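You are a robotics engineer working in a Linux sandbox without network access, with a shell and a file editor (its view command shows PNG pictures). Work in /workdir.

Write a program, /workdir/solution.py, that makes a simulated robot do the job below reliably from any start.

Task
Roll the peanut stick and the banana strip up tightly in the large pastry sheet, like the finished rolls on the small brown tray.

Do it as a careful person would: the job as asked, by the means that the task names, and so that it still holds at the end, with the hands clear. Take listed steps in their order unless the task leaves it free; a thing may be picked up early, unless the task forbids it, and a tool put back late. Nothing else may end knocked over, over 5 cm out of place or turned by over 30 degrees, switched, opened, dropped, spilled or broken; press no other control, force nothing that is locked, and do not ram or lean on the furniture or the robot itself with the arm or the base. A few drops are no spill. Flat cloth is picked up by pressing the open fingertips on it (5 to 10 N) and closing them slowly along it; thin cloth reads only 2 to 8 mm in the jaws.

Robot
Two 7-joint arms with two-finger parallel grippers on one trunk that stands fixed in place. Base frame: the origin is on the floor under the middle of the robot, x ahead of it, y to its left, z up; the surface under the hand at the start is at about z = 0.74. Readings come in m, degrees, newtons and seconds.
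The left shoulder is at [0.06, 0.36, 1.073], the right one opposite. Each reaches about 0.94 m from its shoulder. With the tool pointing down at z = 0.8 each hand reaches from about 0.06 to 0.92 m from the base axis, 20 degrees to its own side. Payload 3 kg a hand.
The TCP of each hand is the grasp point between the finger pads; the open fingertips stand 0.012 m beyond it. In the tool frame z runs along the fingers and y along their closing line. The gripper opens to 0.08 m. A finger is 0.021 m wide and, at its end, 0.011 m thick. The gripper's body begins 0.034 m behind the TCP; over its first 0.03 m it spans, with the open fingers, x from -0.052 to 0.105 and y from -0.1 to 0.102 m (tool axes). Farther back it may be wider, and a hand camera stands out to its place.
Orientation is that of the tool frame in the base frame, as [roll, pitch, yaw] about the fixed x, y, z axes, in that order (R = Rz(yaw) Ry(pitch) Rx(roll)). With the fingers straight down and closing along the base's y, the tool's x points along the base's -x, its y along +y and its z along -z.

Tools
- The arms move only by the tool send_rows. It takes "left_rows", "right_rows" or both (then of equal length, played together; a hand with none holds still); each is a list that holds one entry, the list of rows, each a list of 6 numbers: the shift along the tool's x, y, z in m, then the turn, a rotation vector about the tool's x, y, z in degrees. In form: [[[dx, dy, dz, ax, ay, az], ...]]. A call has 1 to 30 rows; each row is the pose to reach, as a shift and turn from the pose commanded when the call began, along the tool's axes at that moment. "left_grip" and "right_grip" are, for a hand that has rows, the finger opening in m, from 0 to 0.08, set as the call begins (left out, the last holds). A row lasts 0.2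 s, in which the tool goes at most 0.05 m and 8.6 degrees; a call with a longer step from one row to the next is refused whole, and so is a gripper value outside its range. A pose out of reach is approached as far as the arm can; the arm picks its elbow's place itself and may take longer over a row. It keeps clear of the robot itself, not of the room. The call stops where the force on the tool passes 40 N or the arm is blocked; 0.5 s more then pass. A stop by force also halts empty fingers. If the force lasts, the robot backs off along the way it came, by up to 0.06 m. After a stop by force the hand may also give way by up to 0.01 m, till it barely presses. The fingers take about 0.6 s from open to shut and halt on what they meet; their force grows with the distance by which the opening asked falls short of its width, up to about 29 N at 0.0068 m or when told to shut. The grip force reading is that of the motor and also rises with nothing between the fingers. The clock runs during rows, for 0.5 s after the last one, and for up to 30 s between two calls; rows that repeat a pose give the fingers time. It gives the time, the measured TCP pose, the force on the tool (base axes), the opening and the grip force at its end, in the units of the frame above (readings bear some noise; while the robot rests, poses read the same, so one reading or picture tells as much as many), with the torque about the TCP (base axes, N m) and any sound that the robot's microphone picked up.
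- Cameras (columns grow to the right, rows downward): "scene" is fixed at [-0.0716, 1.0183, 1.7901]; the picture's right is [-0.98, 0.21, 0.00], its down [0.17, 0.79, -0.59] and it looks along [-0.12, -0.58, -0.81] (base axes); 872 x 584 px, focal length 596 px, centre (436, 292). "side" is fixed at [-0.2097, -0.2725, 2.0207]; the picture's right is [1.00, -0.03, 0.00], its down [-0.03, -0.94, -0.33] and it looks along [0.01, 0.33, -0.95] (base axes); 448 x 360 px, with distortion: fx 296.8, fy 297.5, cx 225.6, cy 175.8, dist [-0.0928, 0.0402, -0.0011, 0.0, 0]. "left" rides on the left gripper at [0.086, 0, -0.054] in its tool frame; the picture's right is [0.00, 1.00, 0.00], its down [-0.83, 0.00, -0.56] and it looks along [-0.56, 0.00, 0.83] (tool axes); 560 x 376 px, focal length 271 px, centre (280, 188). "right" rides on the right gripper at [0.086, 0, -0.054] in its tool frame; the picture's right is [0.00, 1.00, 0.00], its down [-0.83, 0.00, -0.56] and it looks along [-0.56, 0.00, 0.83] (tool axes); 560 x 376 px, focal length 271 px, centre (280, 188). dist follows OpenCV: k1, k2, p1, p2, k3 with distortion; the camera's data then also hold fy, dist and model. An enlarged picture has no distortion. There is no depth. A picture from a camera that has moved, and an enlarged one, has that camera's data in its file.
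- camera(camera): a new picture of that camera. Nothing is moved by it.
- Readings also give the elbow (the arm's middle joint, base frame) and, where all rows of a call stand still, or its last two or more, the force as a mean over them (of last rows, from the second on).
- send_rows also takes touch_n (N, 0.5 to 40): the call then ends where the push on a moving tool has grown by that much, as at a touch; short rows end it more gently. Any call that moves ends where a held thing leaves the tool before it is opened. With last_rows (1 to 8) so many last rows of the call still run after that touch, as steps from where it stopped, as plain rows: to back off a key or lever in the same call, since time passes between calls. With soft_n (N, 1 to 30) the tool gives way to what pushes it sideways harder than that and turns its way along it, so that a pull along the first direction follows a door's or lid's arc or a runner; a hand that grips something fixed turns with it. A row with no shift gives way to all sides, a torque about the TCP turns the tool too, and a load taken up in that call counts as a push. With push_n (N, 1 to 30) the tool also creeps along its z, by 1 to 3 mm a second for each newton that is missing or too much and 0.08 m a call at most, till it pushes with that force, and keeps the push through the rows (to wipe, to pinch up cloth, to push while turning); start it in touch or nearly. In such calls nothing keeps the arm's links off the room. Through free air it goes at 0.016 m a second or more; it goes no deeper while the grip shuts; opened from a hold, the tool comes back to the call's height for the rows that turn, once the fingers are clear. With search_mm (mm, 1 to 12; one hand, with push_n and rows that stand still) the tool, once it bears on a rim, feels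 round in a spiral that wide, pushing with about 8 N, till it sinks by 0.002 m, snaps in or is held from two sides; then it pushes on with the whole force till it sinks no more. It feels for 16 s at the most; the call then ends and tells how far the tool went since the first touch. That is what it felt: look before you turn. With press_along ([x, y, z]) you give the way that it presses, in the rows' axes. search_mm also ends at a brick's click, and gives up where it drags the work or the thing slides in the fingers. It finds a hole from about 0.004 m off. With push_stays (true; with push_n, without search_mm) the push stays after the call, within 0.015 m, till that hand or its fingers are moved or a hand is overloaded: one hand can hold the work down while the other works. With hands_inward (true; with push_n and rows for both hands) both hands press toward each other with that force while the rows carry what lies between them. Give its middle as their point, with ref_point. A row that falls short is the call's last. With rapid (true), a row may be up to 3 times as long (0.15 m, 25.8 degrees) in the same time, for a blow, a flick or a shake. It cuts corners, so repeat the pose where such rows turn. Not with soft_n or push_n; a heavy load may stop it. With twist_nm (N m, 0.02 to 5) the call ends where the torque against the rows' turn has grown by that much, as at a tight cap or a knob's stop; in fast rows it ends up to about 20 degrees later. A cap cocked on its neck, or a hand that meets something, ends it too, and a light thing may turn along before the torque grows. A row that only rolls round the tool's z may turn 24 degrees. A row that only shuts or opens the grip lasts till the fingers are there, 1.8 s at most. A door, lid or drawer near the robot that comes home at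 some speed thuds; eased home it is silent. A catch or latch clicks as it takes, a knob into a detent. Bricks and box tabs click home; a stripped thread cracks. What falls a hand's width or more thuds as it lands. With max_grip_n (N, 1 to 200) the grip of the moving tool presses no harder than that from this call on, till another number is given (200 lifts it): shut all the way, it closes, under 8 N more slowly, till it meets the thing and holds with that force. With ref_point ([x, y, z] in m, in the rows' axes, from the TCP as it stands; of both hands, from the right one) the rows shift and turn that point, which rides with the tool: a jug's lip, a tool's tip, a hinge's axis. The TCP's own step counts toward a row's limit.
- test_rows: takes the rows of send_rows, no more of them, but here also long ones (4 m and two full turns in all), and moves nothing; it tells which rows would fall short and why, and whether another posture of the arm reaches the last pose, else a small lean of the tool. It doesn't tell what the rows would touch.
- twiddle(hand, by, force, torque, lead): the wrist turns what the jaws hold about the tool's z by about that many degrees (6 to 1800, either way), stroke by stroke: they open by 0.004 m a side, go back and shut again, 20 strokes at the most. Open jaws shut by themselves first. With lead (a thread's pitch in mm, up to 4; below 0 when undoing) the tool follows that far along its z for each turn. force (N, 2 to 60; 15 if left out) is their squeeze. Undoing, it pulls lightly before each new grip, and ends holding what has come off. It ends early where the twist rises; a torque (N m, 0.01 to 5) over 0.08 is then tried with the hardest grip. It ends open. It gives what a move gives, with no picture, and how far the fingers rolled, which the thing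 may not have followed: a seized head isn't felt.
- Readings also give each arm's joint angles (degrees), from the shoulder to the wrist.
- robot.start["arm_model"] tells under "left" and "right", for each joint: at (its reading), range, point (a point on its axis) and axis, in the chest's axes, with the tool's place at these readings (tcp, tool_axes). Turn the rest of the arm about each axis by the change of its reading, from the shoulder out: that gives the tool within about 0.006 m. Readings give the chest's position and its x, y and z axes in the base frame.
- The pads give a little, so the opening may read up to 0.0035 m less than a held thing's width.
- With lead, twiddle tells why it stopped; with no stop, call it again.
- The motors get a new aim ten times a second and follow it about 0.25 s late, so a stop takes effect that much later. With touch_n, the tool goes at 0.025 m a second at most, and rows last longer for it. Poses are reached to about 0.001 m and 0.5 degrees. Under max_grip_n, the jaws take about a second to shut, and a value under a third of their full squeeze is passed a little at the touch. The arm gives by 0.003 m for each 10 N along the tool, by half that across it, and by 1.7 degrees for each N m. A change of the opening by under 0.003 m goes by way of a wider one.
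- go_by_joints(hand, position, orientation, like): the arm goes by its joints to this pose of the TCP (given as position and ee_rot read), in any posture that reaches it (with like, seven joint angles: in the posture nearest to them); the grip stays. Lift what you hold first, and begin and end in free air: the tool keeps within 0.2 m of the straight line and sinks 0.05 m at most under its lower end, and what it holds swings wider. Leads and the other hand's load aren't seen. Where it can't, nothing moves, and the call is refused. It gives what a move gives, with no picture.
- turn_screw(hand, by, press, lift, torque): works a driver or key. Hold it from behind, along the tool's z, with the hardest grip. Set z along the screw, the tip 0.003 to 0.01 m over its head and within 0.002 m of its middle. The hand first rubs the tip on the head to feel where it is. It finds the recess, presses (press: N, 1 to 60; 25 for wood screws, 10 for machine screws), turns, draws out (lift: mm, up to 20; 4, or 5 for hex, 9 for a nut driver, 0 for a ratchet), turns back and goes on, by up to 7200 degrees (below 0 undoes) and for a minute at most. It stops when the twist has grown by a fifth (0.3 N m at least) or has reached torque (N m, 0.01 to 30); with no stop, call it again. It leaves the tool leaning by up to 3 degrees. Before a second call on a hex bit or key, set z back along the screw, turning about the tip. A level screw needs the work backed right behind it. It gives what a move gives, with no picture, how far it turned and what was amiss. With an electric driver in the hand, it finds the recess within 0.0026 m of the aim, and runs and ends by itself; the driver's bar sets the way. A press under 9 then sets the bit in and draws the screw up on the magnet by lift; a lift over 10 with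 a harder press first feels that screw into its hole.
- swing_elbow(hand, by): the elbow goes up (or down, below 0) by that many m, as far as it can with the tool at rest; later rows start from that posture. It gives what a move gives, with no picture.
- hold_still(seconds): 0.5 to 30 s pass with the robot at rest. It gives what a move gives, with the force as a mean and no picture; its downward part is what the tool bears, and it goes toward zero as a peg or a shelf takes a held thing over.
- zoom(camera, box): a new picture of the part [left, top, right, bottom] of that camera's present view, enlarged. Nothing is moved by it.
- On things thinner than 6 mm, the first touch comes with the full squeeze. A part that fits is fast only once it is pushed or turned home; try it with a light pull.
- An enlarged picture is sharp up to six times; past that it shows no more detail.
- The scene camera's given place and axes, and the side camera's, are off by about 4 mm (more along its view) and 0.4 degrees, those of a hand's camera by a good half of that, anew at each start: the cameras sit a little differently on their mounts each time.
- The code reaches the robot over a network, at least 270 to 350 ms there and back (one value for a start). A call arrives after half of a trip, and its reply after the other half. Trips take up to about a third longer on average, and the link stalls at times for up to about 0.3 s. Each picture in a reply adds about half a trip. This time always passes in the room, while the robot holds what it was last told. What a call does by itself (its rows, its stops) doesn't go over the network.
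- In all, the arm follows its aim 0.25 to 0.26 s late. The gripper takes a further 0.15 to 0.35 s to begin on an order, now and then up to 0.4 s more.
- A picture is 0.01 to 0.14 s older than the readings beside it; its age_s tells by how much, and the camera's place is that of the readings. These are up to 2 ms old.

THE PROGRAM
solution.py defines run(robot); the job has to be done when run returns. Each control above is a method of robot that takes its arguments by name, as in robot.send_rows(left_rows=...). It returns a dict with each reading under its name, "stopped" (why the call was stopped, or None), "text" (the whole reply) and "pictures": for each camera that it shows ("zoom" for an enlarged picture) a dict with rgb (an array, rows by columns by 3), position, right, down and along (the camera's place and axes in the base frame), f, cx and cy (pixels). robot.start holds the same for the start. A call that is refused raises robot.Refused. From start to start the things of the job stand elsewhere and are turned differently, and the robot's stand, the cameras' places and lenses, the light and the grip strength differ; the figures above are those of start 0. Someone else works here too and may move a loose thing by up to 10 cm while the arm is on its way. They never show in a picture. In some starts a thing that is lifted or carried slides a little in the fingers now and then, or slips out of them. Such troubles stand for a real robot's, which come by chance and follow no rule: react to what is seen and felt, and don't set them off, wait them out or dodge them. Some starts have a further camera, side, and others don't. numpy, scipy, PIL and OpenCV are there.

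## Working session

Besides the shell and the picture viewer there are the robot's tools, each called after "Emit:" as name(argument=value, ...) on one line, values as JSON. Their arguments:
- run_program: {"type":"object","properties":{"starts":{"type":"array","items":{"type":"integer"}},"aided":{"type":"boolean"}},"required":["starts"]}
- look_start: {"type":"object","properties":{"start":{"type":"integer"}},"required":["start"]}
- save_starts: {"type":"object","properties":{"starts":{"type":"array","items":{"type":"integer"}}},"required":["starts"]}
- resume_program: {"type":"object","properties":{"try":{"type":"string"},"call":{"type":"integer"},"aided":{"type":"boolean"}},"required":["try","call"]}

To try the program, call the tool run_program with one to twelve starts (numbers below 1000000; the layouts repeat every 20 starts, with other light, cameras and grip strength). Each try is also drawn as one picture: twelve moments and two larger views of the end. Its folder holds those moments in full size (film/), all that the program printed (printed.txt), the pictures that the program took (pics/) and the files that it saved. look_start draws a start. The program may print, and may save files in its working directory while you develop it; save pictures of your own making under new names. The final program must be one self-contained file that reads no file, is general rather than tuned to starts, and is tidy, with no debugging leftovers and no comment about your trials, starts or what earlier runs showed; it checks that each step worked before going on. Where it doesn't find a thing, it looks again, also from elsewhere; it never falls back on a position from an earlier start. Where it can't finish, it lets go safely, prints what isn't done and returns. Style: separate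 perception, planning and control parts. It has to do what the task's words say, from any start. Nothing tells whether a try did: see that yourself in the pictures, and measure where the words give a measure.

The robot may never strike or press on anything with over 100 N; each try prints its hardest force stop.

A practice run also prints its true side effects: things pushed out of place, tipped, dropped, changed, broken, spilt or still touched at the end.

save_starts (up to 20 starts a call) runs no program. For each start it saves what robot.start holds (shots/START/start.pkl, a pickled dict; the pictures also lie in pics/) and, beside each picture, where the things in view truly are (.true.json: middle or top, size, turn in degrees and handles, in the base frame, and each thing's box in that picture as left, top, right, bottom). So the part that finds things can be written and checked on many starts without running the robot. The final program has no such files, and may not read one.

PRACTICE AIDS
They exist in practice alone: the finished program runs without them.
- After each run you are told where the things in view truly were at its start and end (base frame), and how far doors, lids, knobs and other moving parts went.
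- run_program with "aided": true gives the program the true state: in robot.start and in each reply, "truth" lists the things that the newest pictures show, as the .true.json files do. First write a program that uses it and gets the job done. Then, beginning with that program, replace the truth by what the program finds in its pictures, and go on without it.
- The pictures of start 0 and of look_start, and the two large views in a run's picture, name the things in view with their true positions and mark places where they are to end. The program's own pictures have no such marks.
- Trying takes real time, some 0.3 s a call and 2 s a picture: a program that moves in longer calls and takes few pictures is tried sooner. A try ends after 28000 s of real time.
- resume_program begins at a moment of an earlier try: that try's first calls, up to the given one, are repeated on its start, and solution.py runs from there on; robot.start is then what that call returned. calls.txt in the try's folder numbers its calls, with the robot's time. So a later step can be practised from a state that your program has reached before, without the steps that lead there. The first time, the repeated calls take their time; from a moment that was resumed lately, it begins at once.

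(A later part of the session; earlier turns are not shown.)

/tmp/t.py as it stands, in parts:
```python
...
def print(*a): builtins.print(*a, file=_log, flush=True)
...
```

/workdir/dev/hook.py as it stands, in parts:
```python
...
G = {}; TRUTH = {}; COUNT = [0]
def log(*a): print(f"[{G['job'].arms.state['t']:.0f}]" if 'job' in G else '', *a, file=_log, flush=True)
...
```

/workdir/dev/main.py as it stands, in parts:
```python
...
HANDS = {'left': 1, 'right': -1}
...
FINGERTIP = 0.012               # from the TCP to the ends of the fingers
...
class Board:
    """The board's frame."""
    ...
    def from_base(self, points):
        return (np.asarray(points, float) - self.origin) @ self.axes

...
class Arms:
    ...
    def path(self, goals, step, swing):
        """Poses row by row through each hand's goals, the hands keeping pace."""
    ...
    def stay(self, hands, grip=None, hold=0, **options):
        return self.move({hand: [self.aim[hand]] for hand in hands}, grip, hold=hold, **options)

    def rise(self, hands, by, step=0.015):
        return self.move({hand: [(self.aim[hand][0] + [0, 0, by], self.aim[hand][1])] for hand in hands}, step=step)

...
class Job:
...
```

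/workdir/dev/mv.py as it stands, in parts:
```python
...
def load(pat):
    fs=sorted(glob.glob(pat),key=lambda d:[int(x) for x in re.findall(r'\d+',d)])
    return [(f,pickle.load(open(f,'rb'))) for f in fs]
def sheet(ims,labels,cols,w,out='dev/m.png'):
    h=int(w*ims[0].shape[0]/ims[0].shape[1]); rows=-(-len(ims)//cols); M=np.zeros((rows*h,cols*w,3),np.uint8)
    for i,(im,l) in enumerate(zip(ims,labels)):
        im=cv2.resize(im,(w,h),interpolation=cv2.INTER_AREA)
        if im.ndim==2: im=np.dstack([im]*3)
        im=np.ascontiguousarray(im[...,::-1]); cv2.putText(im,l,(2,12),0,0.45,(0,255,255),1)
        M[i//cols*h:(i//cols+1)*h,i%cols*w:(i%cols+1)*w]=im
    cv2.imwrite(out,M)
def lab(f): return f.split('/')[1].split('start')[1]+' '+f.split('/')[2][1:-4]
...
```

```bash
cd /workdir && ls dev/old && cat dev/old/e13.py && grep -n "def pull" -A40 dev/old/lib4.py
```

```text
e1.py
e10.py
e11.py
e12.py
e13.py
e14.py
e2.py
e3.py
e4.py
e5.py
e6.py
e7.py
e8.py
e9.py
lib.py
lib2.py
lib3.py
lib4.py
def run(robot):
    b = Bot(robot); T = T0[0] = robot.start['truth']; b.truth=T; F=board_frame(T)
    L1,ex1,ex2,tau,mode=[(0.048,0.002,0.004,25,0),(0.048,0.002,0.004,25,1),(0.044,0.002,0.006,25,0),(0.052,0.0,0.004,25,0),(0.064,0.002,0.004,25,2),(0.048,0.004,0.008,10,0)][VAR%6]
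    S=lambda n: zs(b,f'{VAR}{n}')
    c=corners(b,F,False); v0=c[:,1].mean(); hs=0.07
    two(b,F,[(0.03,0.12)],0.1,v0)
    pull(b,F,-1,0.010)
    fill(b,F,L1)
    v0,ue=scoop(b,F,-1,15,hs,S)
    uf=sticks(b,F)[:,0].max()+0.008
    u,z,t=fold(b,F,-1,ue,uf,0.0175,hs,v0,S,extra=ex1,tau=tau)
    stay(b,grip=0.008,hold=1)
    two(b,F,[(u-0.012,z+0.002,t),(u-0.02,0.05,0)],hs,v0,step=0.006)
    if mode==2:
        two(b,F,[(u-0.02,0.06,0)],0.15,v0); uc=sticks(b,F)[:,0].mean()
        squeeze(b,F,'left',uc,v0,w=0.044); b.go('left',grip=0.044); one(b,F,'left',[(uc,0.05)],v0); one(b,F,'left',[(uc,0.06)],v0+0.1)
    uc=sticks(b,F)[:,0].mean(); watch(b,F,uc,v0); endshot(b,F,f'{VAR}f1',uc,v0)
    two(b,F,[(-0.03,0.06)],0.1,v0)
    pull(b,F,1,0.010,N=7,step=0.002)
    v0,ue=scoop(b,F,1,20,hs,S)
    uf=sticks(b,F)[:,0].min()-0.009
    u,z,t=fold(b,F,1,ue,uf,0.0195,hs,v0,S,extra=ex2,tau=tau)
    stay(b,grip=0.008,hold=1)
    two(b,F,[(u+0.012,z+0.002,t),(u+0.02,0.06,0)],hs,v0,step=0.006)
    lg(b,F,'f2'); uc=sticks(b,F)[:,0].mean(); uw=-0.07 if mode==0 else uc
    watch(b,F,uw,v0,dist=0.26); E=lambda n,u: endshot(b,F,f'{VAR}{n}',u,v0)
    E('f2',uc); h='right'
    squeeze(b,F,h,uc,v0,w=0.048,N=10,z=0.006); E('grip',uc)
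    if mode==0:
        one(b,F,h,[(uc,0.03)],v0,step=0.008); E('lift',uc)
        one(b,F,h,[(-0.145,0.03),(-0.145,0.009)],v0,step=0.012)
        one(b,F,h,[(-0.12,0.009)],v0,step=0.004); E('edge',-0.12)
        one(b,F,h,[(-0.085,0.009),(-0.07,0.0065),(-0.06,0.0065)],v0,step=0.004); uc=-0.06
    elif mode==1:
        one(b,F,h,[(uc,0.03)],v0,step=0.008); E('lift',uc)
        one(b,F,h,[(uc,0.018),(uc+0.012,0.014)],v0,step=0.003); E('edge',uc)
        one(b,F,h,[(uc+0.025,0.008),(uc+0.035,0.0065)],v0,step=0.003); uc+=0.035
    b.go(h,grip=0.048); one(b,F,h,[(uc,0.05)],v0,step=0.012)
    watch(b,F,uc,v0,h='right'); E('end',uc); endshot(b,F,f'{VAR}endR',uc,v0,'right'); lg(b,F,'end')
41:def pull(b,F,s,over,hs=0.068,N=8,step=0.001,inset=0.027):
42-    target=-s*(0.11+over)
43-    for it in range(4):
44-        c=lg(b,F,'state'); v0=c[:,1].mean()
45-        u={h:edge_u(c,s,v0+k*hs) for h,k in HANDS}
46-        if max(abs(target-x) for x in u.values())<0.0025: return
47-        for z,st in ((0.03,0.045),(0.004,0.012)):
48-            b.send({h:b.path(h,[tip(F,k,u[h]+s*inset,v0+k*hs,z)],st) for h,k in HANDS},{h:0.0 for h,k in HANDS})
49-        stay(b,push_n=N,hold=6)
50-        n=int(max(abs(target-x) for x in u.values())/step)+1
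51-        p0={h:b.cmd[h] for h,k in HANDS}
52-        for i0 in range(0,n,30):
53-            paths={}
54-            for h,k in HANDS:
55-                p,R=b.cmd[h]; paths[h]=[]
56-                for i in range(i0+1,min(n,i0+30)+1):
57-                    q=p0[h][0]+F.R@[(target-u[h])*i/n,0,0]; q[2]=p[2]; paths[h].append((q,R))
58-            b.send(paths,{},push_n=N)
59-        print('F',b.last['left_force'],b.last['right_force'])
60-        b.send({h:b.path(h,[(b.cmd[h][0]+[0,0,0.03],b.cmd[h][1])],0.015) for h,s in HANDS})
61-        for h,k in HANDS: sync(b,h)
62-def scoop(b,F,s,th,hs,S,lipu=0.006,dz=0.007):
63-    c=corners(b,F); v0=c[:,1].mean(); e=-0.11*s
64-    over=np.mean([s*(e-edge_u(c,s,v0+k*hs)) for h,k in HANDS]); print('over',over)
65-    t=np.radians(th); u1=-(over-dz*np.tan(t)); w=(dz+0.003)/np.sin(t)
66-    W=lambda a,z,w: (e+s*(a+np.cos(t)*w/2),z+np.sin(t)*w/2,-s*th)
67-    two(b,F,[W(u1-0.006,0.04,w)],hs,v0,grip=w)
68-    two(b,F,[W(u1-0.006,-dz,w)],hs,v0,step=0.012)
69-    two(b,F,[W(min(u1+0.001,-0.003),-dz,w),W(min(u1+0.003,-0.003),-0.003,w),W(-0.002,0.003,w)],hs,v0,step=0.003)
70-    n=int(np.ceil(w/0.009))
71-    for i in range(1,n+1):
72-        g=w*(1-i/n)
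73-        two(b,F,[W(min(lipu,-0.002+0.004*i),0.003,g)],hs,v0,grip=g,max_grip_n=200,hold=0 if g else 3)
74-    lg(b,F,'shut'); S('shut')
75-    return v0,e-s*over
76-def fold(b,F,s,ue,uf,H,hs,v0,S,g=0.011,extra=0.003,tau=25):
77-    free=abs(ue-uf)-g; r2=free-H+0.003
78-    wp=[(uf-s*0.85*free*np.cos(np.radians(a)),0.85*free*np.sin(np.radians(a)),-s*t) for a,t in ((25,15),(45,10),(65,5))]
79-    wp+=[(uf+s*k*r2*np.sin(np.radians(a)),H+k*r2*np.cos(np.radians(a)),s*tau*t) for a,t,k in ((0,0,0.9),(25,0.3,0.92),(50,0.6,0.95),(70,0.9,1.0))]
80-    wp.append((uf+s*(r2+extra),H+0.005,s*tau))
81-    two(b,F,wp,hs,v0,step=0.007,astep=4); lg(b,F,'over'); S('over')
```

```bash
cd /workdir && ls runs/021_start518 runs/021_start518/film && cat runs/021_start518/calls.txt | sed -n 78,125p | cut -c1-160; grep -h "state\|^F " runs/015_start88/printed.txt | cut -c1-220 | head -30
```

```text
runs/021_start518:
calls.txt
film
film.png
log.txt
pics
printed.txt
solution.py
v01_searchboard_left.pkl
v02_findboard_left.pkl
v03_findboard_left.pkl
v04_findboard_right.pkl
v05_findboard_right.pkl
v06_findboard_left.pkl
v07_findboard_right.pkl
v08_slideout1_left.pkl
v09_slideout1_right.pkl
v10_slideout1_left.pkl
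v11_slideout1_right.pkl
v12_searchstickpe_left.pkl
v13_laype_left.pkl
v14_laype_left.pkl
v15_searchstickba_left.pkl
v16_layba_left.pkl
v17_layba_left.pkl
v18_slideout1_left.pkl
v19_slideout1_right.pkl
v20_slideout1_left.pkl
v21_slideout1_right.pkl
v22_slideout1_left.pkl
v23_slideout1_right.pkl
v24_slideout1_left.pkl
v25_slideout1_right.pkl
v26_slideout1_left.pkl
v27_slideout1_right.pkl
v28_slideout1_left.pkl
v29_slideout1_right.pkl
v30_slideout1_left.pkl
v31_slideout1_right.pkl
v32_end_left.pkl
v33_end_right.pkl
x34_endl.png
x35_endr.png

runs/021_start518/film:
00_0s.png
01_18s.png
02_40s.png
03_63s.png
04_81s.png
05_99s.png
06_113s.png
07_137s.png
08_167s.png
09_200s.png
10_242s.png
11_277s.png
78 167.0 s send_rows
79 168.6 s send_rows
80 170.2 s send_rows
81 171.7 s send_rows
82 173.4 s send_rows
83 175.1 s send_rows
84 178.0 s send_rows
85 180.0 s send_rows
86 180.3 s camera
87 180.8 s camera
88 183.2 s send_rows
89 184.7 s send_rows
90 186.2 s send_rows
91 188.2 s send_rows
92 188.5 s camera
93 188.9 s camera
94 191.6 s send_rows
95 193.0 s send_rows
96 195.1 s send_rows
97 200.3 s send_rows
98 201.8 s send_rows
99 203.3 s send_rows
100 203.7 s camera
101 204.2 s camera
102 206.5 s send_rows
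103 208.2 s send_rows
104 210.2 s send_rows
105 213.8 s send_rows
106 215.3 s send_rows
107 216.8 s send_rows
108 217.1 s camera
109 217.6 s camera
110 220.1 s send_rows
111 221.8 s send_rows
112 223.9 s send_rows
113 228.0 s send_rows
114 229.6 s send_rows
115 231.1 s send_rows
116 231.5 s camera
117 232.0 s camera
118 234.5 s send_rows
119 236.2 s send_rows
120 238.3 s send_rows
121 242.0 s send_rows
122 243.5 s send_rows
123 244.9 s send_rows
124 245.2 s camera
125 245.7 s camera
```

```bash
cd /workdir && cat dev/mv.py && python3 dev/mv.py 'runs/021_start510/v*slideoutN*.pkl' 4 400
```

```text
import sys,glob,pickle,cv2,numpy as np,re
def load(pat):
    fs=sorted(glob.glob(pat),key=lambda d:[int(x) for x in re.findall(r'\d+',d)])
    return [(f,pickle.load(open(f,'rb'))) for f in fs]
def sheet(ims,labels,cols,w,out='dev/m.png'):
    h=int(w*ims[0].shape[0]/ims[0].shape[1]); rows=-(-len(ims)//cols); M=np.zeros((rows*h,cols*w,3),np.uint8)
    for i,(im,l) in enumerate(zip(ims,labels)):
        im=cv2.resize(im,(w,h),interpolation=cv2.INTER_AREA)
        if im.ndim==2: im=np.dstack([im]*3)
        im=np.ascontiguousarray(im[...,::-1]); cv2.putText(im,l,(2,12),0,0.45,(0,255,255),1)
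        M[i//cols*h:(i//cols+1)*h,i%cols*w:(i%cols+1)*w]=im
    cv2.imwrite(out,M)
def lab(f): return f.split('/')[1].split('start')[1]+' '+f.split('/')[2][1:-4]
if __name__=='__main__':
    D=load(sys.argv[1]); sheet([d['pic']['rgb'] for f,d in D],[lab(f) for f,d in D],int(sys.argv[2]),int(sys.argv[3]))
```

View /workdir/dev/m.png

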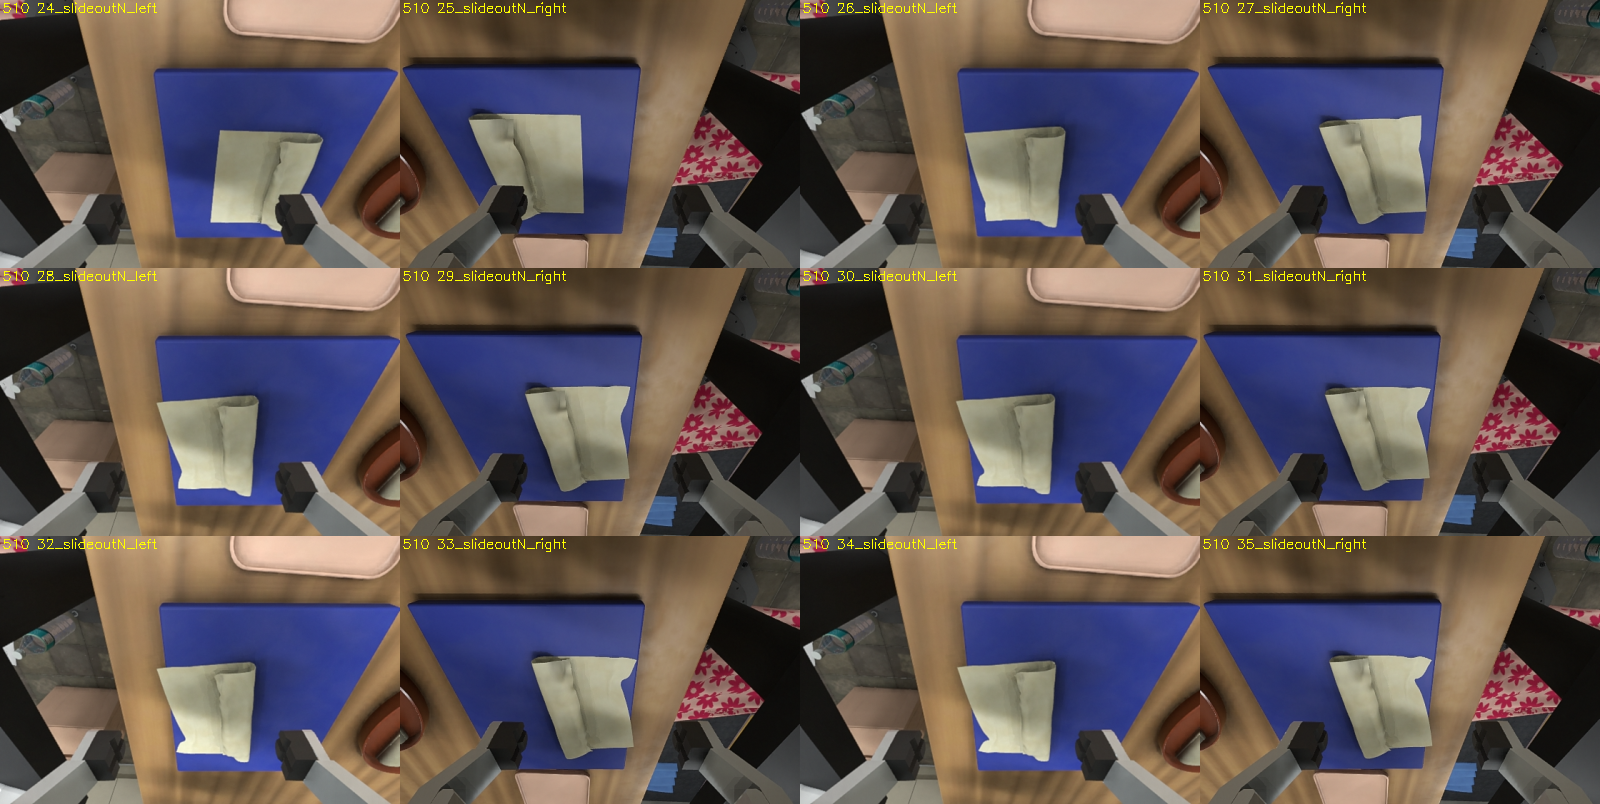

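```bash
cd /workdir && python3 - <<'E'
import sys; sys.path.insert(0,'dev')
from mv import *
D=load('runs/021_start518/v1[89]*.pkl')+load('runs/021_start518/v2[01]*.pkl')
sheet([d['pic']['rgb'] for f,d in D],[lab(f) for f,d in D],2,560,'dev/m2.png')
E
grep -n "state\|F \[" runs/015_start88/*.txt | cut -c1-260 | head -20; cat runs/021_start518/printed.txt
```

```text
runs/015_start88/log.txt:1:[3] state w 0.0802 0.08 sheet [ 74.  74. -96. -96.] [0. 0. 0. 0.] sticks [ 23. -69.]
runs/015_start88/log.txt:2:F [-1.3, 0.4, 3.7] [-6.3, 3.6, 12.9]
runs/015_start88/log.txt:3:[22] state w 0.0 0.0002 sheet [ 90.  93. -76. -79.] [0. 0. 0. 0.] sticks [ 23. -69.]
runs/015_start88/log.txt:4:F [-1.2, -2.1, 5.8] [-5.1, 3.6, 9.7]
runs/015_start88/log.txt:5:[36] state w 0.0 0.0002 sheet [107. 109. -60. -61.] [0. 0. 0. 0.] sticks [ 23. -69.]
runs/015_start88/log.txt:7:F [0.1, -0.7, 0.2] [-0.3, 0.1, 0.7]
runs/015_start88/log.txt:8:[46] state w 0.0 0.0002 sheet [113. 112. -56. -55.] [0. 0. 0. 0.] sticks [ 23. -69.]
runs/015_start88/log.txt:9:F [-4.8, 0.4, 5.6] [-1.1, -0.2, 3.0]
runs/015_start88/log.txt:15:[144] state w 0.0796 0.0072 sheet [ 57.  55. -49. -51.] [12.  7.  0.  0.] sticks [28. 45.]
runs/015_start88/log.txt:16:F [4.5, 0.3, 9.4] [4.2, 0.0, 6.2]
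runs/015_start88/log.txt:17:[160] state w 0.0 0.0002 sheet [  -6. -102. -119.  -10.] [ 8.  0.  0. 11.] sticks [-35. -19.]
runs/015_start88/log.txt:18:F [4.2, -0.6, 5.5] [1.9, -0.1, 6.9]
runs/015_start88/log.txt:19:[170] state w 0.0 0.0002 sheet [ -10.  -18. -114. -119.] [11.  8.  0.  0.] sticks [-40. -24.]
runs/015_start88/log.txt:20:F [3.3, 2.4, 5.3] [1.1, 0.3, 4.2]
runs/015_start88/log.txt:21:[178] state w 0.0 0.0002 sheet [ -10.  -18. -114. -119.] [11.  8.  0.  0.] sticks [-41. -24.]
runs/015_start88/log.txt:22:F [3.6, 0.8, 4.9] [-1.6, -2.2, 8.9]
GIVEUP the sheet's edge could not be brought out over the board's rim
```

View /workdir/dev/m2.png

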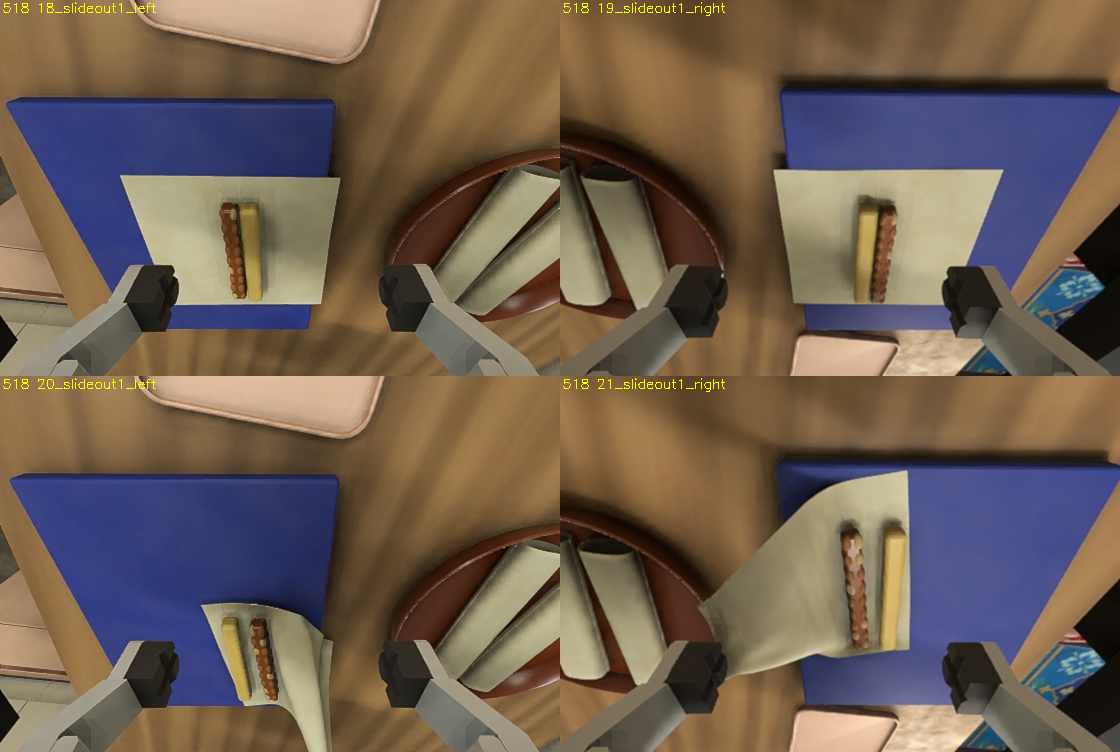

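```bash
cd /workdir && ls runs | sed 's/_start.*//' | uniq -c | head -30; for e in 1 2 3 4; do echo "#### e$e"; cat dev/old/e$e.py | cut -c1-200 | head -45; done
```

```text
      1 002
      1 003
      1 004
      4 006
      4 007
      4 008
      6 009
      6 010
      6 011
      6 012
      8 013
      8 014
      6 015
      1 016
      5 017
     10 018
     10 019
     12 020
      6 021
#### e1
def run(robot):
    b = Bot(robot)
    print(robot.start['truth'])
    T = robot.start['truth']
    tray = np.array(thing(T, 'small brown tray')['centre'])
    t0=time.time()
    p, R = look_pose(tray, 0.22, 0, 60)
    b.go('right', p, R); b.rep('right')
    print(b.last['text']); print(list(b.last.keys()), list(b.last['pictures']))
    b.shot('right', 'tray')
    p, R = look_pose(tray + [0,-0.06,0], 0.2, 100, 45)
    b.go('right', p, R); b.rep('right')
    b.shot('right', 'tray_end')
    b.shot('right', 'tray_endz', [180,120,380,256])
    sh = np.array(thing(T, 'large pastry sheet')['centre'])
    p, R = look_pose(sh, 0.22, 0, 75)
    b.go('right', p, R); b.rep('right')
    b.shot('right', 'sheet')
    b.go('right', [0.4,-0.25,1.0], down(0))
    pe = np.array(thing(T, 'peanut stick')['centre'])
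    p, R = look_pose(pe+[-0.04,0,0], 0.2, -80, 50)
    b.go('left', p, R); b.rep('left')
    b.shot('left', 'sticks')
    b.shot('left', 'sticksz', [140,90,420,280])
    print(b.truth)
    print(time.time()-t0)
#### e2
def run(robot):
    b = Bot(robot); T = robot.start['truth']
    t0=time.time()
    sh = np.array(thing(T, 'large pastry sheet')['centre']); x0 = sh[0]-0.085; y0=sh[1]; z0=0.756
    b.go('right', [0.4,-0.35,1.0], down(90))
    place_stick(b, thing(T,'peanut stick'), [x0+0.055, y0, z0+0.009])
    place_stick(b, thing(T,'banana strip'), [x0+0.09, y0, z0+0.009])
    p, R = look_pose([x0+0.05,y0+0.03,z0+0.01], 0.25, -90, 35)
    print(p)
    b.go('left', [p[0],0.3,0.9], down(-90), grip=0.08)
    b.go('left', p, R); b.rep('left')
    b.shot('left','placed'); show(b)
    print(time.time()-t0)
    b.go('right', [x0+0.012, y0, z0+0.05], down(90), grip=0.03)
    b.go('right', [x0+0.012, y0, z0+0.016], step=0.02); b.rep('right')
    b.go('right', push_n=6, hold=5); b.rep('right','press')
    b.shot('left','press',[140,90,420,280])
    b.go('right', push_n=6, hold=5, grip=0.0, max_grip_n=15); b.rep('right','pinch')
    b.shot('left','pinch',[140,90,420,280])
    b.shot('right','pinch')
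    b.go('right', [x0+0.02, y0, z0+0.04], down(90), step=0.005); b.rep('right','lift')
    b.shot('left','lift',[140,90,420,280])
    b.shot('right','lift'); show(b)
    b.go('right', [x0+0.08, y0, z0+0.04], down(90), step=0.005); b.rep('right','over')
    b.shot('left','over',[140,90,420,280])
    b.shot('right','over'); show(b)
    b.go('right', grip=0.03)
    b.go('right', [x0+0.08, y0-0.05, z0+0.12], down(90), step=0.02); b.rep('right','over')
    b.shot('left','rel',[140,90,420,280])
    b.shot('right','rel'); show(b)
    print(time.time()-t0)
#### e3
def run(robot):
    b = Bot(robot); T = robot.start['truth']
    t0=time.time()
    sh = np.array(thing(T, 'large pastry sheet')['centre']); x0 = sh[0]-0.085; y0=sh[1]; z0=0.756
    p, R = look_pose([x0+0.07,y0,z0+0.01], 0.30, -90, 18)
    print(p)
    b.send({'left': b.path('left', [([p[0],0.3,0.95], down(-90)), (p,R)]), 'right': b.path('right', [([x0+0.03,y0,0.9], down(90))])})
    b.rep('left')
    def trial(tag, x, y, yaw, w, F, **kw):
        b.go('right', [x, y, z0+0.05], down(yaw), grip=w)
        b.go('right', [x, y, z0+0.015], step=0.02)
        b.go('right', push_n=F, hold=4); b.rep('right',tag+' press')
        b.go('right', push_n=F, hold=6, grip=0.0, **kw); b.rep('right',tag+' pinch')
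        zshot(b,'left',tag+'pinch',[x,y,z0+0.01],0.15)
        b.go('right', [x, y, z0+0.045], down(yaw), step=0.008); b.rep('right',tag+' lift')
        zshot(b,'left',tag+'lift',[x0+0.07,y,z0+0.02],0.25); show(b)
        b.go('right', [x, y, z0+0.02], step=0.008)
        b.go('right', [x, y, z0+0.07], grip=0.04, step=0.01)
        zshot(b,'left',tag+'rel',[x0+0.07,y,z0+0.02],0.25); show(b)
    trial('A', x0+0.025, y0, 90, 0.03, 7)
    trial('B', x0+0.17-0.008, y0, 90, 0.05, 7)
    trial('C', x0+0.085, y0+0.07, 0, 0.04, 7)
    print(time.time()-t0)
#### e4
import os
def run(robot):
    b = Bot(robot); T = robot.start['truth']
    print(os.getcwd())
    k = {0.3961:0,0.4111:1,0.3849:2,0.4498:3}[robot.start['left_position'][0]]
    t0=time.time()
    sh = np.array(thing(T, 'large pastry sheet')['centre']); x0 = sh[0]-0.085; y0=sh[1]; z0=0.756
    b.go('right', [0.4,-0.35,1.0], down(90))
    place_stick(b, thing(T,'peanut stick'), [x0+0.065, y0, z0+0.009])
    place_stick(b, thing(T,'banana strip'), [x0+0.098, y0, z0+0.009])
    p, R = look_pose([x0+0.07,y0,z0+0.01], 0.30, -90, 18)
    b.go('left', [p[0],0.25,0.9], down(-90), grip=0.08)
    b.send({'left': b.path('left', [(p,R)]), 'right': b.path('right', [([x0+0.03,y0,0.9], down(90))])})
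    def trial(tag, x, y, yaw, w, F, s, **kw):
        print(tag, 'w',w,'F',F)
        b.go('right', [x, y, z0+0.05], down(yaw), grip=w)
        b.go('right', [x, y, z0+0.015], step=0.02)
        b.go('right', push_n=F, hold=4); b.rep('right',tag+' press')
        b.go('right', push_n=F, hold=6, grip=0.0, **kw); b.rep('right',tag+' pinch')
        print([l for l in b.last['text'].split('\n') if not l.startswith(('left','right','chest'))])
        zshot(b,'left',tag+'pinch',[x,y,z0+0.01],0.15)
        b.go('right', [x+s*0.015, y, z0+0.045], down(yaw), step=0.008); b.rep('right',tag+' lift')
        zshot(b,'left',tag+'lift',[x0+0.085,y,z0+0.02],0.25)
        b.go('right', [x+s*0.005, y, z0+0.02], step=0.008)
        b.go('right', [x, y, z0+0.07], grip=0.04, step=0.01)
        zshot(b,'left',tag+'rel',[x0+0.085,y,z0+0.02],0.25)
    # (opening, distance of the inner pad from the edge, force)
    sets=[[(0.035,0.015,7),(0.02,0.012,7)],[(0.035,0.025,7),(0.035,0.010,7)],[(0.022,0.030,7),(0.035,0.02,3)],[(0.05,0.020,10),(0.04,0.03,10)]][k]
    w,d,F=sets[0]; trial(f'{k}N', x0+d-w/2, y0, 90, w, F, 1)
    w,d,F=sets[1]; trial(f'{k}F', x0+0.17-d+w/2, y0, 90, w, F, -1)
    print(time.time()-t0)
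```

```bash
cd /workdir && for e in 5 6 7 8 9; do echo "#### e$e"; cat dev/old/e$e.py | cut -c1-170 | head -40; done; cut -c1-200 runs/004_*/printed.txt | head -30; cut -c1-200 runs/006_*/printed.txt | grep -v "^\[" | head -60
```

```text
#### e5
def setup(b, T, L1, names=('peanut stick','banana strip')):
    sh = np.array(thing(T, 'large pastry sheet')['centre']); x0 = sh[0]-0.085; y0=sh[1]; z0=0.756
    b.go('right', [0.4,y0-0.35,1.0], down(90))
    xc = x0+L1+0.016
    place_stick(b, thing(T,names[0]), [xc-0.016, y0, z0+0.009])
    place_stick(b, thing(T,names[1]), [xc+0.016, y0, z0+0.009])
    b.go('left', [xc,y0,z0+0.05], grip=0.06)
    b.go('left', [xc,y0,z0+0.0165], step=0.015)
    b.go('left', grip=0.0, max_grip_n=8); b.rep('left','squeeze')
    b.go('left', grip=0.045)
    b.go('left', [xc,y0,z0+0.06])
    p, R = look_pose([x0+0.07,y0,z0+0.01], 0.30, -90, 18)
    b.go('left', [p[0],y0+0.25,0.9], down(-90), grip=0.08)
    b.send({'left': b.path('left', [(p,R)]), 'right': b.path('right', [([x0+0.03,y0,0.9], down(90))])})
    return x0,y0,z0,xc
def run(robot):
    b = Bot(robot); T = robot.start['truth']
    L1, d, w, over = [(0.05,0.025,0.035,0.0),(0.06,0.025,0.035,0.0),(0.07,0.025,0.035,0.0),(0.06,0.022,0.05,0.004)][VAR]
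    x0,y0,z0,xc = setup(b,T,L1)
    S=lambda n: zshot(b,'left',f'{VAR}{n}',[xc,y0+0.03,z0+0.015],0.17)
    x = x0+d-w/2
    pinch(b,'right',x,y0,z0,90,w,8); S('pinch'); show(b)
    xn = xc-0.016; r = L1-d+w/2*0.3+0.004+over   # free length from the pinch to the near stick
    tip=0.013
    r = xn - x
    wp=[]
    for a in (15,30,45,60,75): wp.append(([xn-r*np.cos(np.radians(a)), y0, z0+tip+min(r*np.sin(np.radians(a)), max(0.03,r*0.85))], down(90)))
    b.via('right', wp, step=0.008); b.rep('right','up'); S('up')
    r2=L1-0.014-0.016+over
    wp=[]
    for a in (90,65,40,20): wp.append(([xn+r2*np.cos(np.radians(a)), y0, z0+tip+0.018+r2*0.9*np.sin(np.radians(a))], down(90)))
    wp.append(([xn+r2, y0, z0+tip+0.021], down(90)))
    b.via('right', wp, step=0.008); b.rep('right','over'); S('over'); show(b)
    b.go('right', grip=0.012, hold=2)
    b.go('right', b.cmd['right'][0]+[0.004,0,0.06], step=0.01); S('rel'); 
    b.go('right', [xc,y0,z0+0.13], hold=10); S('rel2'); b.shot('right',f'{VAR}top'); show(b)
#### e6
def setup(b, T, L1, names=('peanut stick','banana strip')):
    sh = np.array(thing(T, 'large pastry sheet')['centre']); x0 = sh[0]-0.085; y0=sh[1]; z0=0.756
    b.go('right', [0.4,y0-0.35,1.0], down(90))
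    xc = x0+L1+0.016
    place_stick(b, thing(T,names[0]), [xc-0.016, y0, z0+0.009])
    place_stick(b, thing(T,names[1]), [xc+0.016, y0, z0+0.009])
    b.go('left', [xc,y0,z0+0.05], grip=0.06)
    b.go('left', [xc,y0,z0+0.0165], step=0.015)
    b.go('left', grip=0.0, max_grip_n=8); b.rep('left','squeeze')
    b.go('left', grip=0.045)
    b.go('left', [xc,y0,z0+0.06])
    b.go('left', [xc,y0+0.1,z0+0.08])
    return x0,y0,z0,xc
def fold(b, xp, xn, s, free, hs, y0, z0, H=0.018, tag='', S=None):
    tip=0.013; r=abs(xn-xp)
    wp=[(xn-s*r*np.cos(np.radians(a)), y0, hs, z0+tip+r*0.9*np.sin(np.radians(a))) for a in (15,30,45,60,75)]
    both(b, wp, step=0.008); rep2(b,'up'); S(tag+'up')
    r2=free-0.016
    wp=[(xn+s*r2*np.cos(np.radians(a)), y0, hs, z0+tip+H+r2*0.9*np.sin(np.radians(a))) for a in (90,65,40,20)]
    wp.append((xn+s*r2, y0, hs, z0+tip+H+0.003))
    both(b, wp, step=0.008); rep2(b,'over'); S(tag+'over')
    return xn+s*r2
def run(robot):
    b = Bot(robot); T = robot.start['truth']
    L1, d, w, hs = [(0.055,0.025,0.035,0.06),(0.06,0.022,0.05,0.06),(0.065,0.025,0.035,0.07),(0.055,0.022,0.05,0.05)][VAR]
    x0,y0,z0,xc = setup(b,T,L1)
    S=lambda n: b.shot('left',f'{VAR}{n}')
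    x = x0+d-w/2
    both(b, [(x,y0,0.1,z0+0.08)])
    pinch2(b,x,y0,hs,z0,w,8); S('pinch'); show(b)
    xs=thing(b.truth,'peanut stick')['centre'][0]-0.008
    xe=fold(b,b.cmd['left'][0][0],xs,1,L1-0.012,hs,y0,z0,0.018,'1',S)
    stay(b,grip=0.012,hold=2)
    both(b,[(xe+0.004,y0,hs,z0+0.09)],step=0.01)
    observe(b,f'{VAR}f1',xc,y0,z0)
    c=np.array(thing(b.truth,'large pastry sheet')['corners']); x1=c[:2,0].mean()
    x=x1-d+w/2
    both(b, [(x,y0,0.1,z0+0.08)])
    pinch2(b,x,y0,hs,z0,w,8); S('pinch'); show(b)
    xs=thing(b.truth,'banana strip')['centre'][0]+0.008
#### e7
def run(robot):
    b = Bot(robot); T = robot.start['truth']
    L1=[0.07,0.07,0.06,0.055,0.05,0.05][VAR]
    y0,z0=fold1(b,T,L1)
    if VAR>=3: fold2(b,L1,y0,z0)
    xc=centre(b); watch(b,xc,y0,z0)
    S=lambda n: zshot(b,'left',f'{VAR}{n}',[xc+(0.02 if VAR<3 else -0.01),y0+0.06,z0+0.02],0.14)
    S('start'); h='right'
    if VAR<3:
        F=[3,8,1][VAR]
        b.go(h,[xc-0.012,y0,z0+0.07],down(0),grip=0.07)
        b.go(h,[xc-0.012,y0,z0+0.037],step=0.015)
        b.go(h,push_n=F,hold=6); b.rep(h,'press')
        for i in range(4):
            b.go(h,b.cmd[h][0]+[0.018,0,0],down(0),step=0.003,push_n=F); b.rep(h,'roll'); S(f'roll{i}'); show(b)
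        b.go(h,b.cmd[h][0]+[0,0,0.06]); S('end')
    else:
        b.go(h,[xc,y0,z0+0.07],down(90),grip=0.07)
        b.go(h,[xc,y0,z0+0.0165],step=0.015)
        b.go(h,grip=0.0,max_grip_n=10); b.rep(h,'grip'); S('grip')
        b.go(h,[xc,y0,z0+0.045],step=0.008); S('lift')
        if VAR==3:
            b.go(h,[xc,y0,z0+0.09],step=0.01); b.go(h,R=ry(60)@down(90)); S('tilt')
            b.go(h,R=down(90)); b.go(h,[xc,y0,z0+0.018],step=0.008)
        elif VAR==4:
            b.via(h,[([xc+0.02,y0,z0+0.032],down(90)),([xc-0.01,y0,z0+0.021],down(90))],step=0.004); S('sweep')
            b.go(h,[xc-0.02,y0,z0+0.018],step=0.004)
        else:
            b.go(h,[xc+0.01,y0,z0+0.04],ry(-22)@down(90),step=0.004,astep=4)
            b.go(h,[xc-0.01,y0,z0+0.028],step=0.004); S('sweep')
            b.go(h,[xc-0.02,y0,z0+0.018],down(90),step=0.002,astep=4)
        S('down')
        b.go(h,grip=0.055); b.go(h,b.cmd[h][0]+[0,0,0.06],step=0.015); S('end'); show(b)
#### e8
def run(robot):
    b = Bot(robot); T = robot.start['truth']
    L1=[0.05,0.05,0.058,0.062,0.05,0.05][VAR]
    kw={}
    if VAR in(3,4): YAW[0]=20; kw=dict(hs=0.078,d=0.025)
    if VAR==5: YAW[0]=0; kw=dict(hs=0.083,d=0.025)
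    y0,z0=fold1(b,T,L1,**kw)
    if VAR in (4,5): observe(b,f'{VAR}f1',centre(b),y0,z0)
    if VAR in (0,1,4,5):
        YAW[0]=-YAW[0]
        fold2(b,L1,y0,z0,**kw)
    xc=centre(b); x00=xc; watch(b,xc+0.035,y0,z0)
    S=lambda n: zshot(b,'left',f'{VAR}{n}',[x00+0.035,y0+0.06,z0+0.02],0.15)
    S('start'); h='right'
    if VAR in (2,3):
        b.go(h,[xc+0.003,y0,z0+0.07],down(90),grip=0.046)
        b.go(h,[xc+0.003,y0,z0+0.0165],step=0.008)
        b.go(h,grip=0.036,hold=3); S('grip')
        b.go(h,grip=0.05); b.go(h,[xc,y0,z0+0.07]); S('sq')
    F=3
    for k in range(3):
        xc=centre(b)
        if VAR==1: stroke(b,h,xc+0.0,0.045,y0,z0,F,S,1)
        else: stroke(b,h,xc-0.012,0.06,y0,z0,F,S,2 if k==0 or VAR==0 else 1)
    b.go(h,b.cmd[h][0]+[0,0,0.06]); S('end')
#### e9
def run(robot):
    b = Bot(robot); T = robot.start['truth']
    L=0.055
    x0,y0,z0,xc = setup(b,T,0.138-L)
    x1=x0+0.17; hs=0.066; xs=xc+0.016
    S=lambda n: (b.shot('left',f'{VAR}{n}',[130,150,430,352]))
    both(b, [(x1,y0,0.1,z0+0.08)])
    def resync(F,t=0):
        for h, s in HANDS: b.cmd[h] = (b.meas(h)[0] - [0, 0, 0.0003*F], ry(t)@down(-90*s))
    if VAR in (0,1,4):
        t=[0,-10,0,0,8][VAR]; off=0.011
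        both(b, [(x1+0.006+off, y0, hs, z0+0.045,t)], grip=0.0)
        both(b, [(x1+0.006+off, y0, hs, z0+0.018,t)], step=0.015)
        stay(b,push_n=3,hold=6); rep2(b,'press'); resync(3,t); z=b.cmd['left'][0][2]
        both(b, [(x1-0.014+off, y0, hs, z,t)], step=0.003, push_n=3); rep2(b,'push'); resync(3,t); S('push')
        r=L-0.014
    else:
        t=[0,0,0,2,0,0][VAR]; w=0.035; d=0.025; g=0.016 if VAR!=5 else 0.008; off=-g/2
        x=x1-d+w/2
        both(b, [(x, y0, hs, z0+0.045,t)], grip=w)
        both(b, [(x, y0, hs, z0+0.018,t)], step=0.015)
        stay(b,push_n=8,hold=6); rep2(b,'press')
        stay(b,push_n=8,hold=5,grip=g,max_grip_n=200); rep2(b,'push'); resync(8,t); S('push')
        r=x+g/2-xs
    for i,angs in enumerate([(7,14),(22,30),(40,50),(60,70)]):
        both(b,[(xs+off+r*np.cos(np.radians(a)),y0,hs,z0+0.012+r*np.sin(np.radians(a))*0.85,t) for a in angs],step=0.003); S(f'a{angs[-1]}')
    both(b,[(xs+off-0.005,y0,hs,z0+0.04,t),(xs+off-0.03,y0,hs,z0+0.035,t)],step=0.004); S('over')
[0.414      0.18424927 0.86857035]
[4.2]  left p [0.4131, 0.1874, 0.8691] [-180.0, 37.7, 90.1] F [-0.6, 0.1, -0.1] w 0.0803 gf 0.1 err mm [-0.9  3.2  0.5]
[8.6] A press right p [0.3685, -0.0007, 0.7692] [180.0, 0.0, -90.0] F [-1.1, -1.2, 6.9] w 0.0304 gf 0.0 err mm [0. 0. 0.]
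[15.7] A pinch right p [0.3687, -0.0003, 0.7692] [-179.8, 0.3, -90.0] F [-0.8, 0.6, 7.3] w 0.0023 gf 5.0 err mm [0. 0. 0.]
[17.8] A lift right p [0.3684, -0.0001, 0.7984] [180.0, -0.3, -90.0] F [0.2, -0.9, -0.3] w 0.0023 gf 4.4 err mm [-0.6 -0.1 -2.6]
     {'name': 'large pastry sheet', 'centre': [0.422, 0.0, 0.762], 'corners': [[0.503, -0.085, 0.756], [0.504, 0.085, 0.756], [0.335, 0.069, 0.756], [0.334, -0.067, 0.756]], 'top_z': 0.788}
     {'name': 'peanut stick', 'centre': [0.43, 0.288, 0.752], 'yaw': -89.0, 'tilt': 0, 'foot_top_z': [0.744, 0.76]}
     {'name': 'banana strip', 'centre': [0.353, 0.304, 0.748], 'yaw': -64.0, 'tilt': 0, 'foot_top_z': [0.74, 0.756]}
     {'name': 'large pastry sheet', 'centre': [0.421, 0.0, 0.757], 'corners': [[0.503, -0.085, 0.756], [0.504, 0.085, 0.756], [0.335, 0.073, 0.756], [0.334, -0.071, 0.756]], 'top_z': 0.764}
     {'name': 'peanut stick', 'centre': [0.43, 0.288, 0.752], 'yaw': -89.0, 'tilt': 0, 'foot_top_z': [0.744, 0.76]}
     {'name': 'banana strip', 'centre': [0.353, 0.304, 0.748], 'yaw': -64.0, 'tilt': 0, 'foot_top_z': [0.74, 0.756]}
[27.2] B press right p [0.5051, 0.0003, 0.769] [179.7, -0.3, -89.9] F [0.1, -1.8, 6.9] w 0.05 gf 0.5 err mm [0. 0. 0.]
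[30.0] B pinch right p [0.5035, 0.0015, 0.769] [179.8, -0.1, -90.1] F [-2.0, 1.1, 6.4] w 0.0023 gf 29.1 err mm [0. 0. 0.]
[32.3] B lift right p [0.5069, -0.001, 0.798] [179.8, -0.3, -90.2] F [-1.1, 0.2, -0.2] w 0.0023 gf 28.8 err mm [ 0.9 -1.  -3. ]
     {'name': 'large pastry sheet', 'centre': [0.452, 0.0, 0.763], 'corners': [[0.537, -0.074, 0.766], [0.538, 0.064, 0.756], [0.37, 0.076, 0.756], [0.368, -0.072, 0.756]], 'top_z': 0.791}
     {'name': 'peanut stick', 'centre': [0.43, 0.288, 0.752], 'yaw': -89.0, 'tilt': 0, 'foot_top_z': [0.744, 0.76]}
     {'name': 'banana strip', 'centre': [0.353, 0.304, 0.748], 'yaw': -64.0, 'tilt': 0, 'foot_top_z': [0.74, 0.756]}
     {'name': 'large pastry sheet', 'centre': [0.453, 0.0, 0.757], 'corners': [[0.537, -0.073, 0.756], [0.538, 0.069, 0.756], [0.37, 0.076, 0.756], [0.368, -0.072, 0.756]], 'top_z': 0.767}
     {'name': 'peanut stick', 'centre': [0.43, 0.288, 0.752], 'yaw': -89.0, 'tilt': 0, 'foot_top_z': [0.744, 0.76]}
     {'name': 'banana strip', 'centre': [0.353, 0.304, 0.748], 'yaw': -64.0, 'tilt': 0, 'foot_top_z': [0.74, 0.756]}
[43.4] C press right p [0.4305, 0.0683, 0.7689] [-179.6, -0.1, -179.9] F [1.3, -1.0, 6.8] w 0.0404 gf 1.8 err mm [0. 0. 0.]
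[46.0] C pinch right p [0.4303, 0.0675, 0.7691] [-179.7, 0.2, -179.9] F [1.7, -1.5, 5.9] w 0.0019 gf 29.0 err mm [0. 0. 0.]
[48.3] C lift right p [0.4279, 0.0696, 0.7961] [180.0, -0.4, -179.8] F [-2.1, -3.4, -1.8] w 0.0019 gf 28.9 err mm [-1.1 -0.4 -4.9]
     {'name': 'large pastry sheet', 'centre': [0.448, 0.02, 0.763], 'corners': [[0.532, -0.052, 0.756], [0.521, 0.096, 0.756], [0.376, 0.094, 0.78], [0.363, -0.049, 0.756]], 'top_z': 0.795}
     {'name': 'peanut stick', 'centre': [0.43, 0.288, 0.752], 'yaw': -89.0, 'tilt': 0, 'foot_top_z': [0.744, 0.76]}
     {'name': 'banana strip', 'centre': [0.353, 0.304, 0.748], 'yaw': -64.0, 'tilt': 0, 'foot_top_z': [0.74, 0.756]}
     {'name': 'large pastry sheet', 'centre': [0.448, 0.021, 0.757], 'corners': [[0.532, -0.052, 0.756], [0.523, 0.096, 0.756], [0.379, 0.101, 0.756], [0.363, -0.048, 0.756]], 'top_z': 0.771}
     {'name': 'peanut stick', 'centre': [0.43, 0.288, 0.752], 'yaw': -89.0, 'tilt': 0, 'foot_top_z': [0.744, 0.76]}
     {'name': 'banana strip', 'centre': [0.353, 0.304, 0.748], 'yaw': -64.0, 'tilt': 0, 'foot_top_z': [0.74, 0.756]}
184.59671568870544
/workdir/runs/006_start0
0N w 0.035 F 7
0F w 0.02 F 7
STOP stopped in row 2 (right hand): the force on the tool passed its limit at 40 N (the readings are from after the stop); the commanded pose is now the measured one
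148.03231811523438
/workdir/runs/006_start20
1N w 0.035 F 7
1F w 0.035 F 7
158.0981936454773
/workdir/runs/006_start40
2N w 0.022 F 7
2F w 0.035 F 3
163.66379165649414
/workdir/runs/006_start60
3N w 0.05 F 10
3F w 0.04 F 10
190.92840838432312
```

```bash
cd /workdir && for s in 518 510 512; do echo $s; grep camera runs/021_start$s/calls.txt | awk '{printf "%s:%s ",$1,$2}'; echo; done; sed -n 68,86p runs/021_start518/calls.txt; ls shots | head -3; ls runs/021_start518/pics | head -50 | tr '\n' ' '
```

```text
518
2:3.7 7:13.9 9:17.9 15:30.9 17:34.7 20:39.3 21:39.8 23:42.1 24:42.6 33:70.8 34:71.2 36:75.5 39:80.9 49:100.4 51:105.2 54:109.8 64:129.3 72:149.3 73:149.8 86:180.3 87:180.8 92:188.5 93:188.9 100:203.7 101:204.2 108:217.1 109:217.6 116:231.5 117:232.0 124:245.2 125:245.7 137:271.6 138:272.2 
510
2:3.7 7:13.6 9:17.4 15:29.4 17:33.1 20:37.5 21:38.0 23:40.3 24:40.8 33:70.6 34:71.1 36:75.3 39:79.8 49:99.7 51:105.2 54:111.1 64:131.7 72:150.9 73:151.4 87:184.8 88:185.2 90:187.0 91:187.5 99:200.6 100:201.1 108:219.9 109:220.4 116:233.4 117:233.9 124:246.0 125:246.5 132:258.6 133:259.1 140:270.0 141:270.5 153:293.5 154:294.0 
512
2:3.7 6:13.1 8:16.9 13:29.3 15:33.1 18:38.5 19:39.0 21:42.0 22:42.6 30:65.2 31:65.7 33:69.5 36:77.7 47:98.8 49:104.6 52:110.3 62:129.8 70:148.6 71:149.2 85:183.3 86:183.8 88:185.8 89:186.4 97:201.5 98:202.0 104:210.8 105:211.4 111:220.8 112:221.3 118:231.1 119:231.6 125:241.3 126:241.8 132:251.8 133:252.4 144:273.2 145:273.7 
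68 143.0 s send_rows
69 144.9 s send_rows
70 146.6 s send_rows
71 148.9 s send_rows
72 149.3 s camera
73 149.8 s camera
74 157.6 s send_rows
75 160.3 s send_rows
76 162.4 s send_rows
77 165.5 s send_rows
78 167.0 s send_rows
79 168.6 s send_rows
80 170.2 s send_rows
81 171.7 s send_rows
82 173.4 s send_rows
83 175.1 s send_rows
84 178.0 s send_rows
85 180.0 s send_rows
86 180.3 s camera
0
1
10
000_left.json 000_left.png 000_right.json 000_right.png 000_scene.json 000_scene.png 000_side.json 000_side.png 002_left.json 002_left.png 009_left.json 009_left.png 012_left.json 012_left.png 019_right.json 019_right.png 022_right.json 022_right.png 025_left.json 025_left.png 026_right.json 026_right.png 029_left.json 029_left.png 030_right.json 030_right.png 043_left.json 043_left.png 044_right.json 044_right.png 047_left.json 047_left.png 051_left.json 051_left.png 064_left.json 064_left.png 067_left.json 067_left.png 070_left.json 070_left.png 083_left.json 083_left.png 093_left.json 093_left.png 094_right.json 094_right.png 110_left.json 110_left.png 111_right.json 111_right.png 
```

```bash
cd /workdir && cat >> dev/hook.py <<'E'
_calls = open('calls.log', 'a') if '_start' in os.getcwd() else None
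class Spy:
    def __init__(s, robot): s.r = robot; s.start = robot.start; s.Refused = robot.Refused
    def __getattr__(s, n):
        f = getattr(s.r, n)
        def g(**k):
            r = f(**k); B = G['job'].board if 'job' in G else None
            if n not in ('camera', 'zoom'):
                hs = [h for h in HANDS if h + '_rows' in k or k.get('hand') == h]
                def P(h):
                    R = Rotation.from_euler('xyz', r[h + '_ee_rot'], degrees=True).as_matrix(); p = np.array(r[h + '_position']) + FINGERTIP * R[:, 2]
                    return (B.from_base(p) if B else p) * 1e3
                print(f"[{r['t']:.1f}]", G.get('tag'), n, {a: (len(b[0]) if a.endswith('_rows') else (round(b, 4) if isinstance(b, float) else b)) for a, b in k.items() if a not in ('position', 'orientation', 'like', 'right_grip' if len(hs) == 2 else '', 'right_rows' if len(hs) == 2 else '')},
                      *[f"| {h[0]} {P(h)} F{r[h + '_force']} w {r[h + '_grip_width']} g {r[h + '_grip_force']}" for h in hs], (r['stopped'] or '')[:70], file=_calls, flush=True)
            return r
        return g
_run0 = run
def run(robot): _run0(Spy(robot))
def revive(robot, folder, nl, nr):
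    import glob
    robot = Spy(robot)
    if 'arm_model' not in robot.start: robot.start['arm_model'] = pickle.load(open('/workdir/shots/0/start.pkl', 'rb'))['arm_model']
    job = G['job'] = Job(robot)
    for h, n in (('left', nl), ('right', nr)):
        d = pickle.load(open(glob.glob(f'/workdir/runs/{folder}/v{n:02d}_*.pkl')[0], 'rb'))
        job.eyes.mounts[h] = d['mount']; job.eyes.wood[h] = d['wood']; job.board = Board(*d['board'])
    return job
def snap(job, name, hands=HANDS, box=(150, 170, 410, 345)):
    for h in hands:
        rgb = job.arms.robot.zoom(camera=h, box=list(box))['pictures']['zoom']['rgb']
        COUNT[0] += 1; cv2.imwrite(f'x{COUNT[0]:02d}_{name}{h[0]}.png', rgb[..., ::-1])
E
cat > dev/exp.py <<'E'
def run(robot):
    job=revive(robot,'021_start518',18,19); A=job.arms
    log({k:v for k,v in robot.start.items() if 'grip' in k or 'force' in k})
    snap(job,'shut')
    A.stay(HANDS,0.012,hold=2); snap(job,'open')
    A.stay(HANDS,0.03,hold=2); snap(job,'open2')
    A.rise(HANDS,0.015); snap(job,'rise')
E
cat dev/main.py dev/hook.py dev/exp.py > solution.py; cat dev/mm.py
```

```text
import sys,glob; sys.path.insert(0,'dev'); from mont import mont
import re
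ds=sorted(glob.glob('runs/*'),key=lambda d:[int(x) for x in re.findall(r'\d+',d)][:2])
tag=sys.argv[1]
if tag=='last': tag=ds[-1].split('/')[1][:3]
ds=[d for d in ds if d.split('/')[1].startswith(tag)]
w=int(sys.argv[2]) if len(sys.argv)>2 else 330
sel=sys.argv[3] if len(sys.argv)>3 else ':'
if len(sys.argv)>4: ds=eval('ds['+sys.argv[4]+']')
rows=[]
for d in ds:
    f=sorted(glob.glob(d+'/x*.png'))
    rows.append([f[i] for i in eval(sel) if i<len(f)] if sel.startswith('[') else eval('f['+sel+']'))
n=max(map(len,rows)); cols=min(n,2000//w)
import cv2,numpy as np
cv2.imwrite('dev/blank.png',np.zeros((10,10,3),np.uint8))
nn=-(-n//cols)*cols if n>cols or n*2>2000//w else n
if n*2<=2000//w: cols=(2000//w)//n*n
fs=sum([r+['dev/blank.png']*(nn-len(r)) for r in rows],[])
print([d.split('/')[1] for d in ds]); mont(fs,'dev/m.png',cols,w,int(w*376/560))
```

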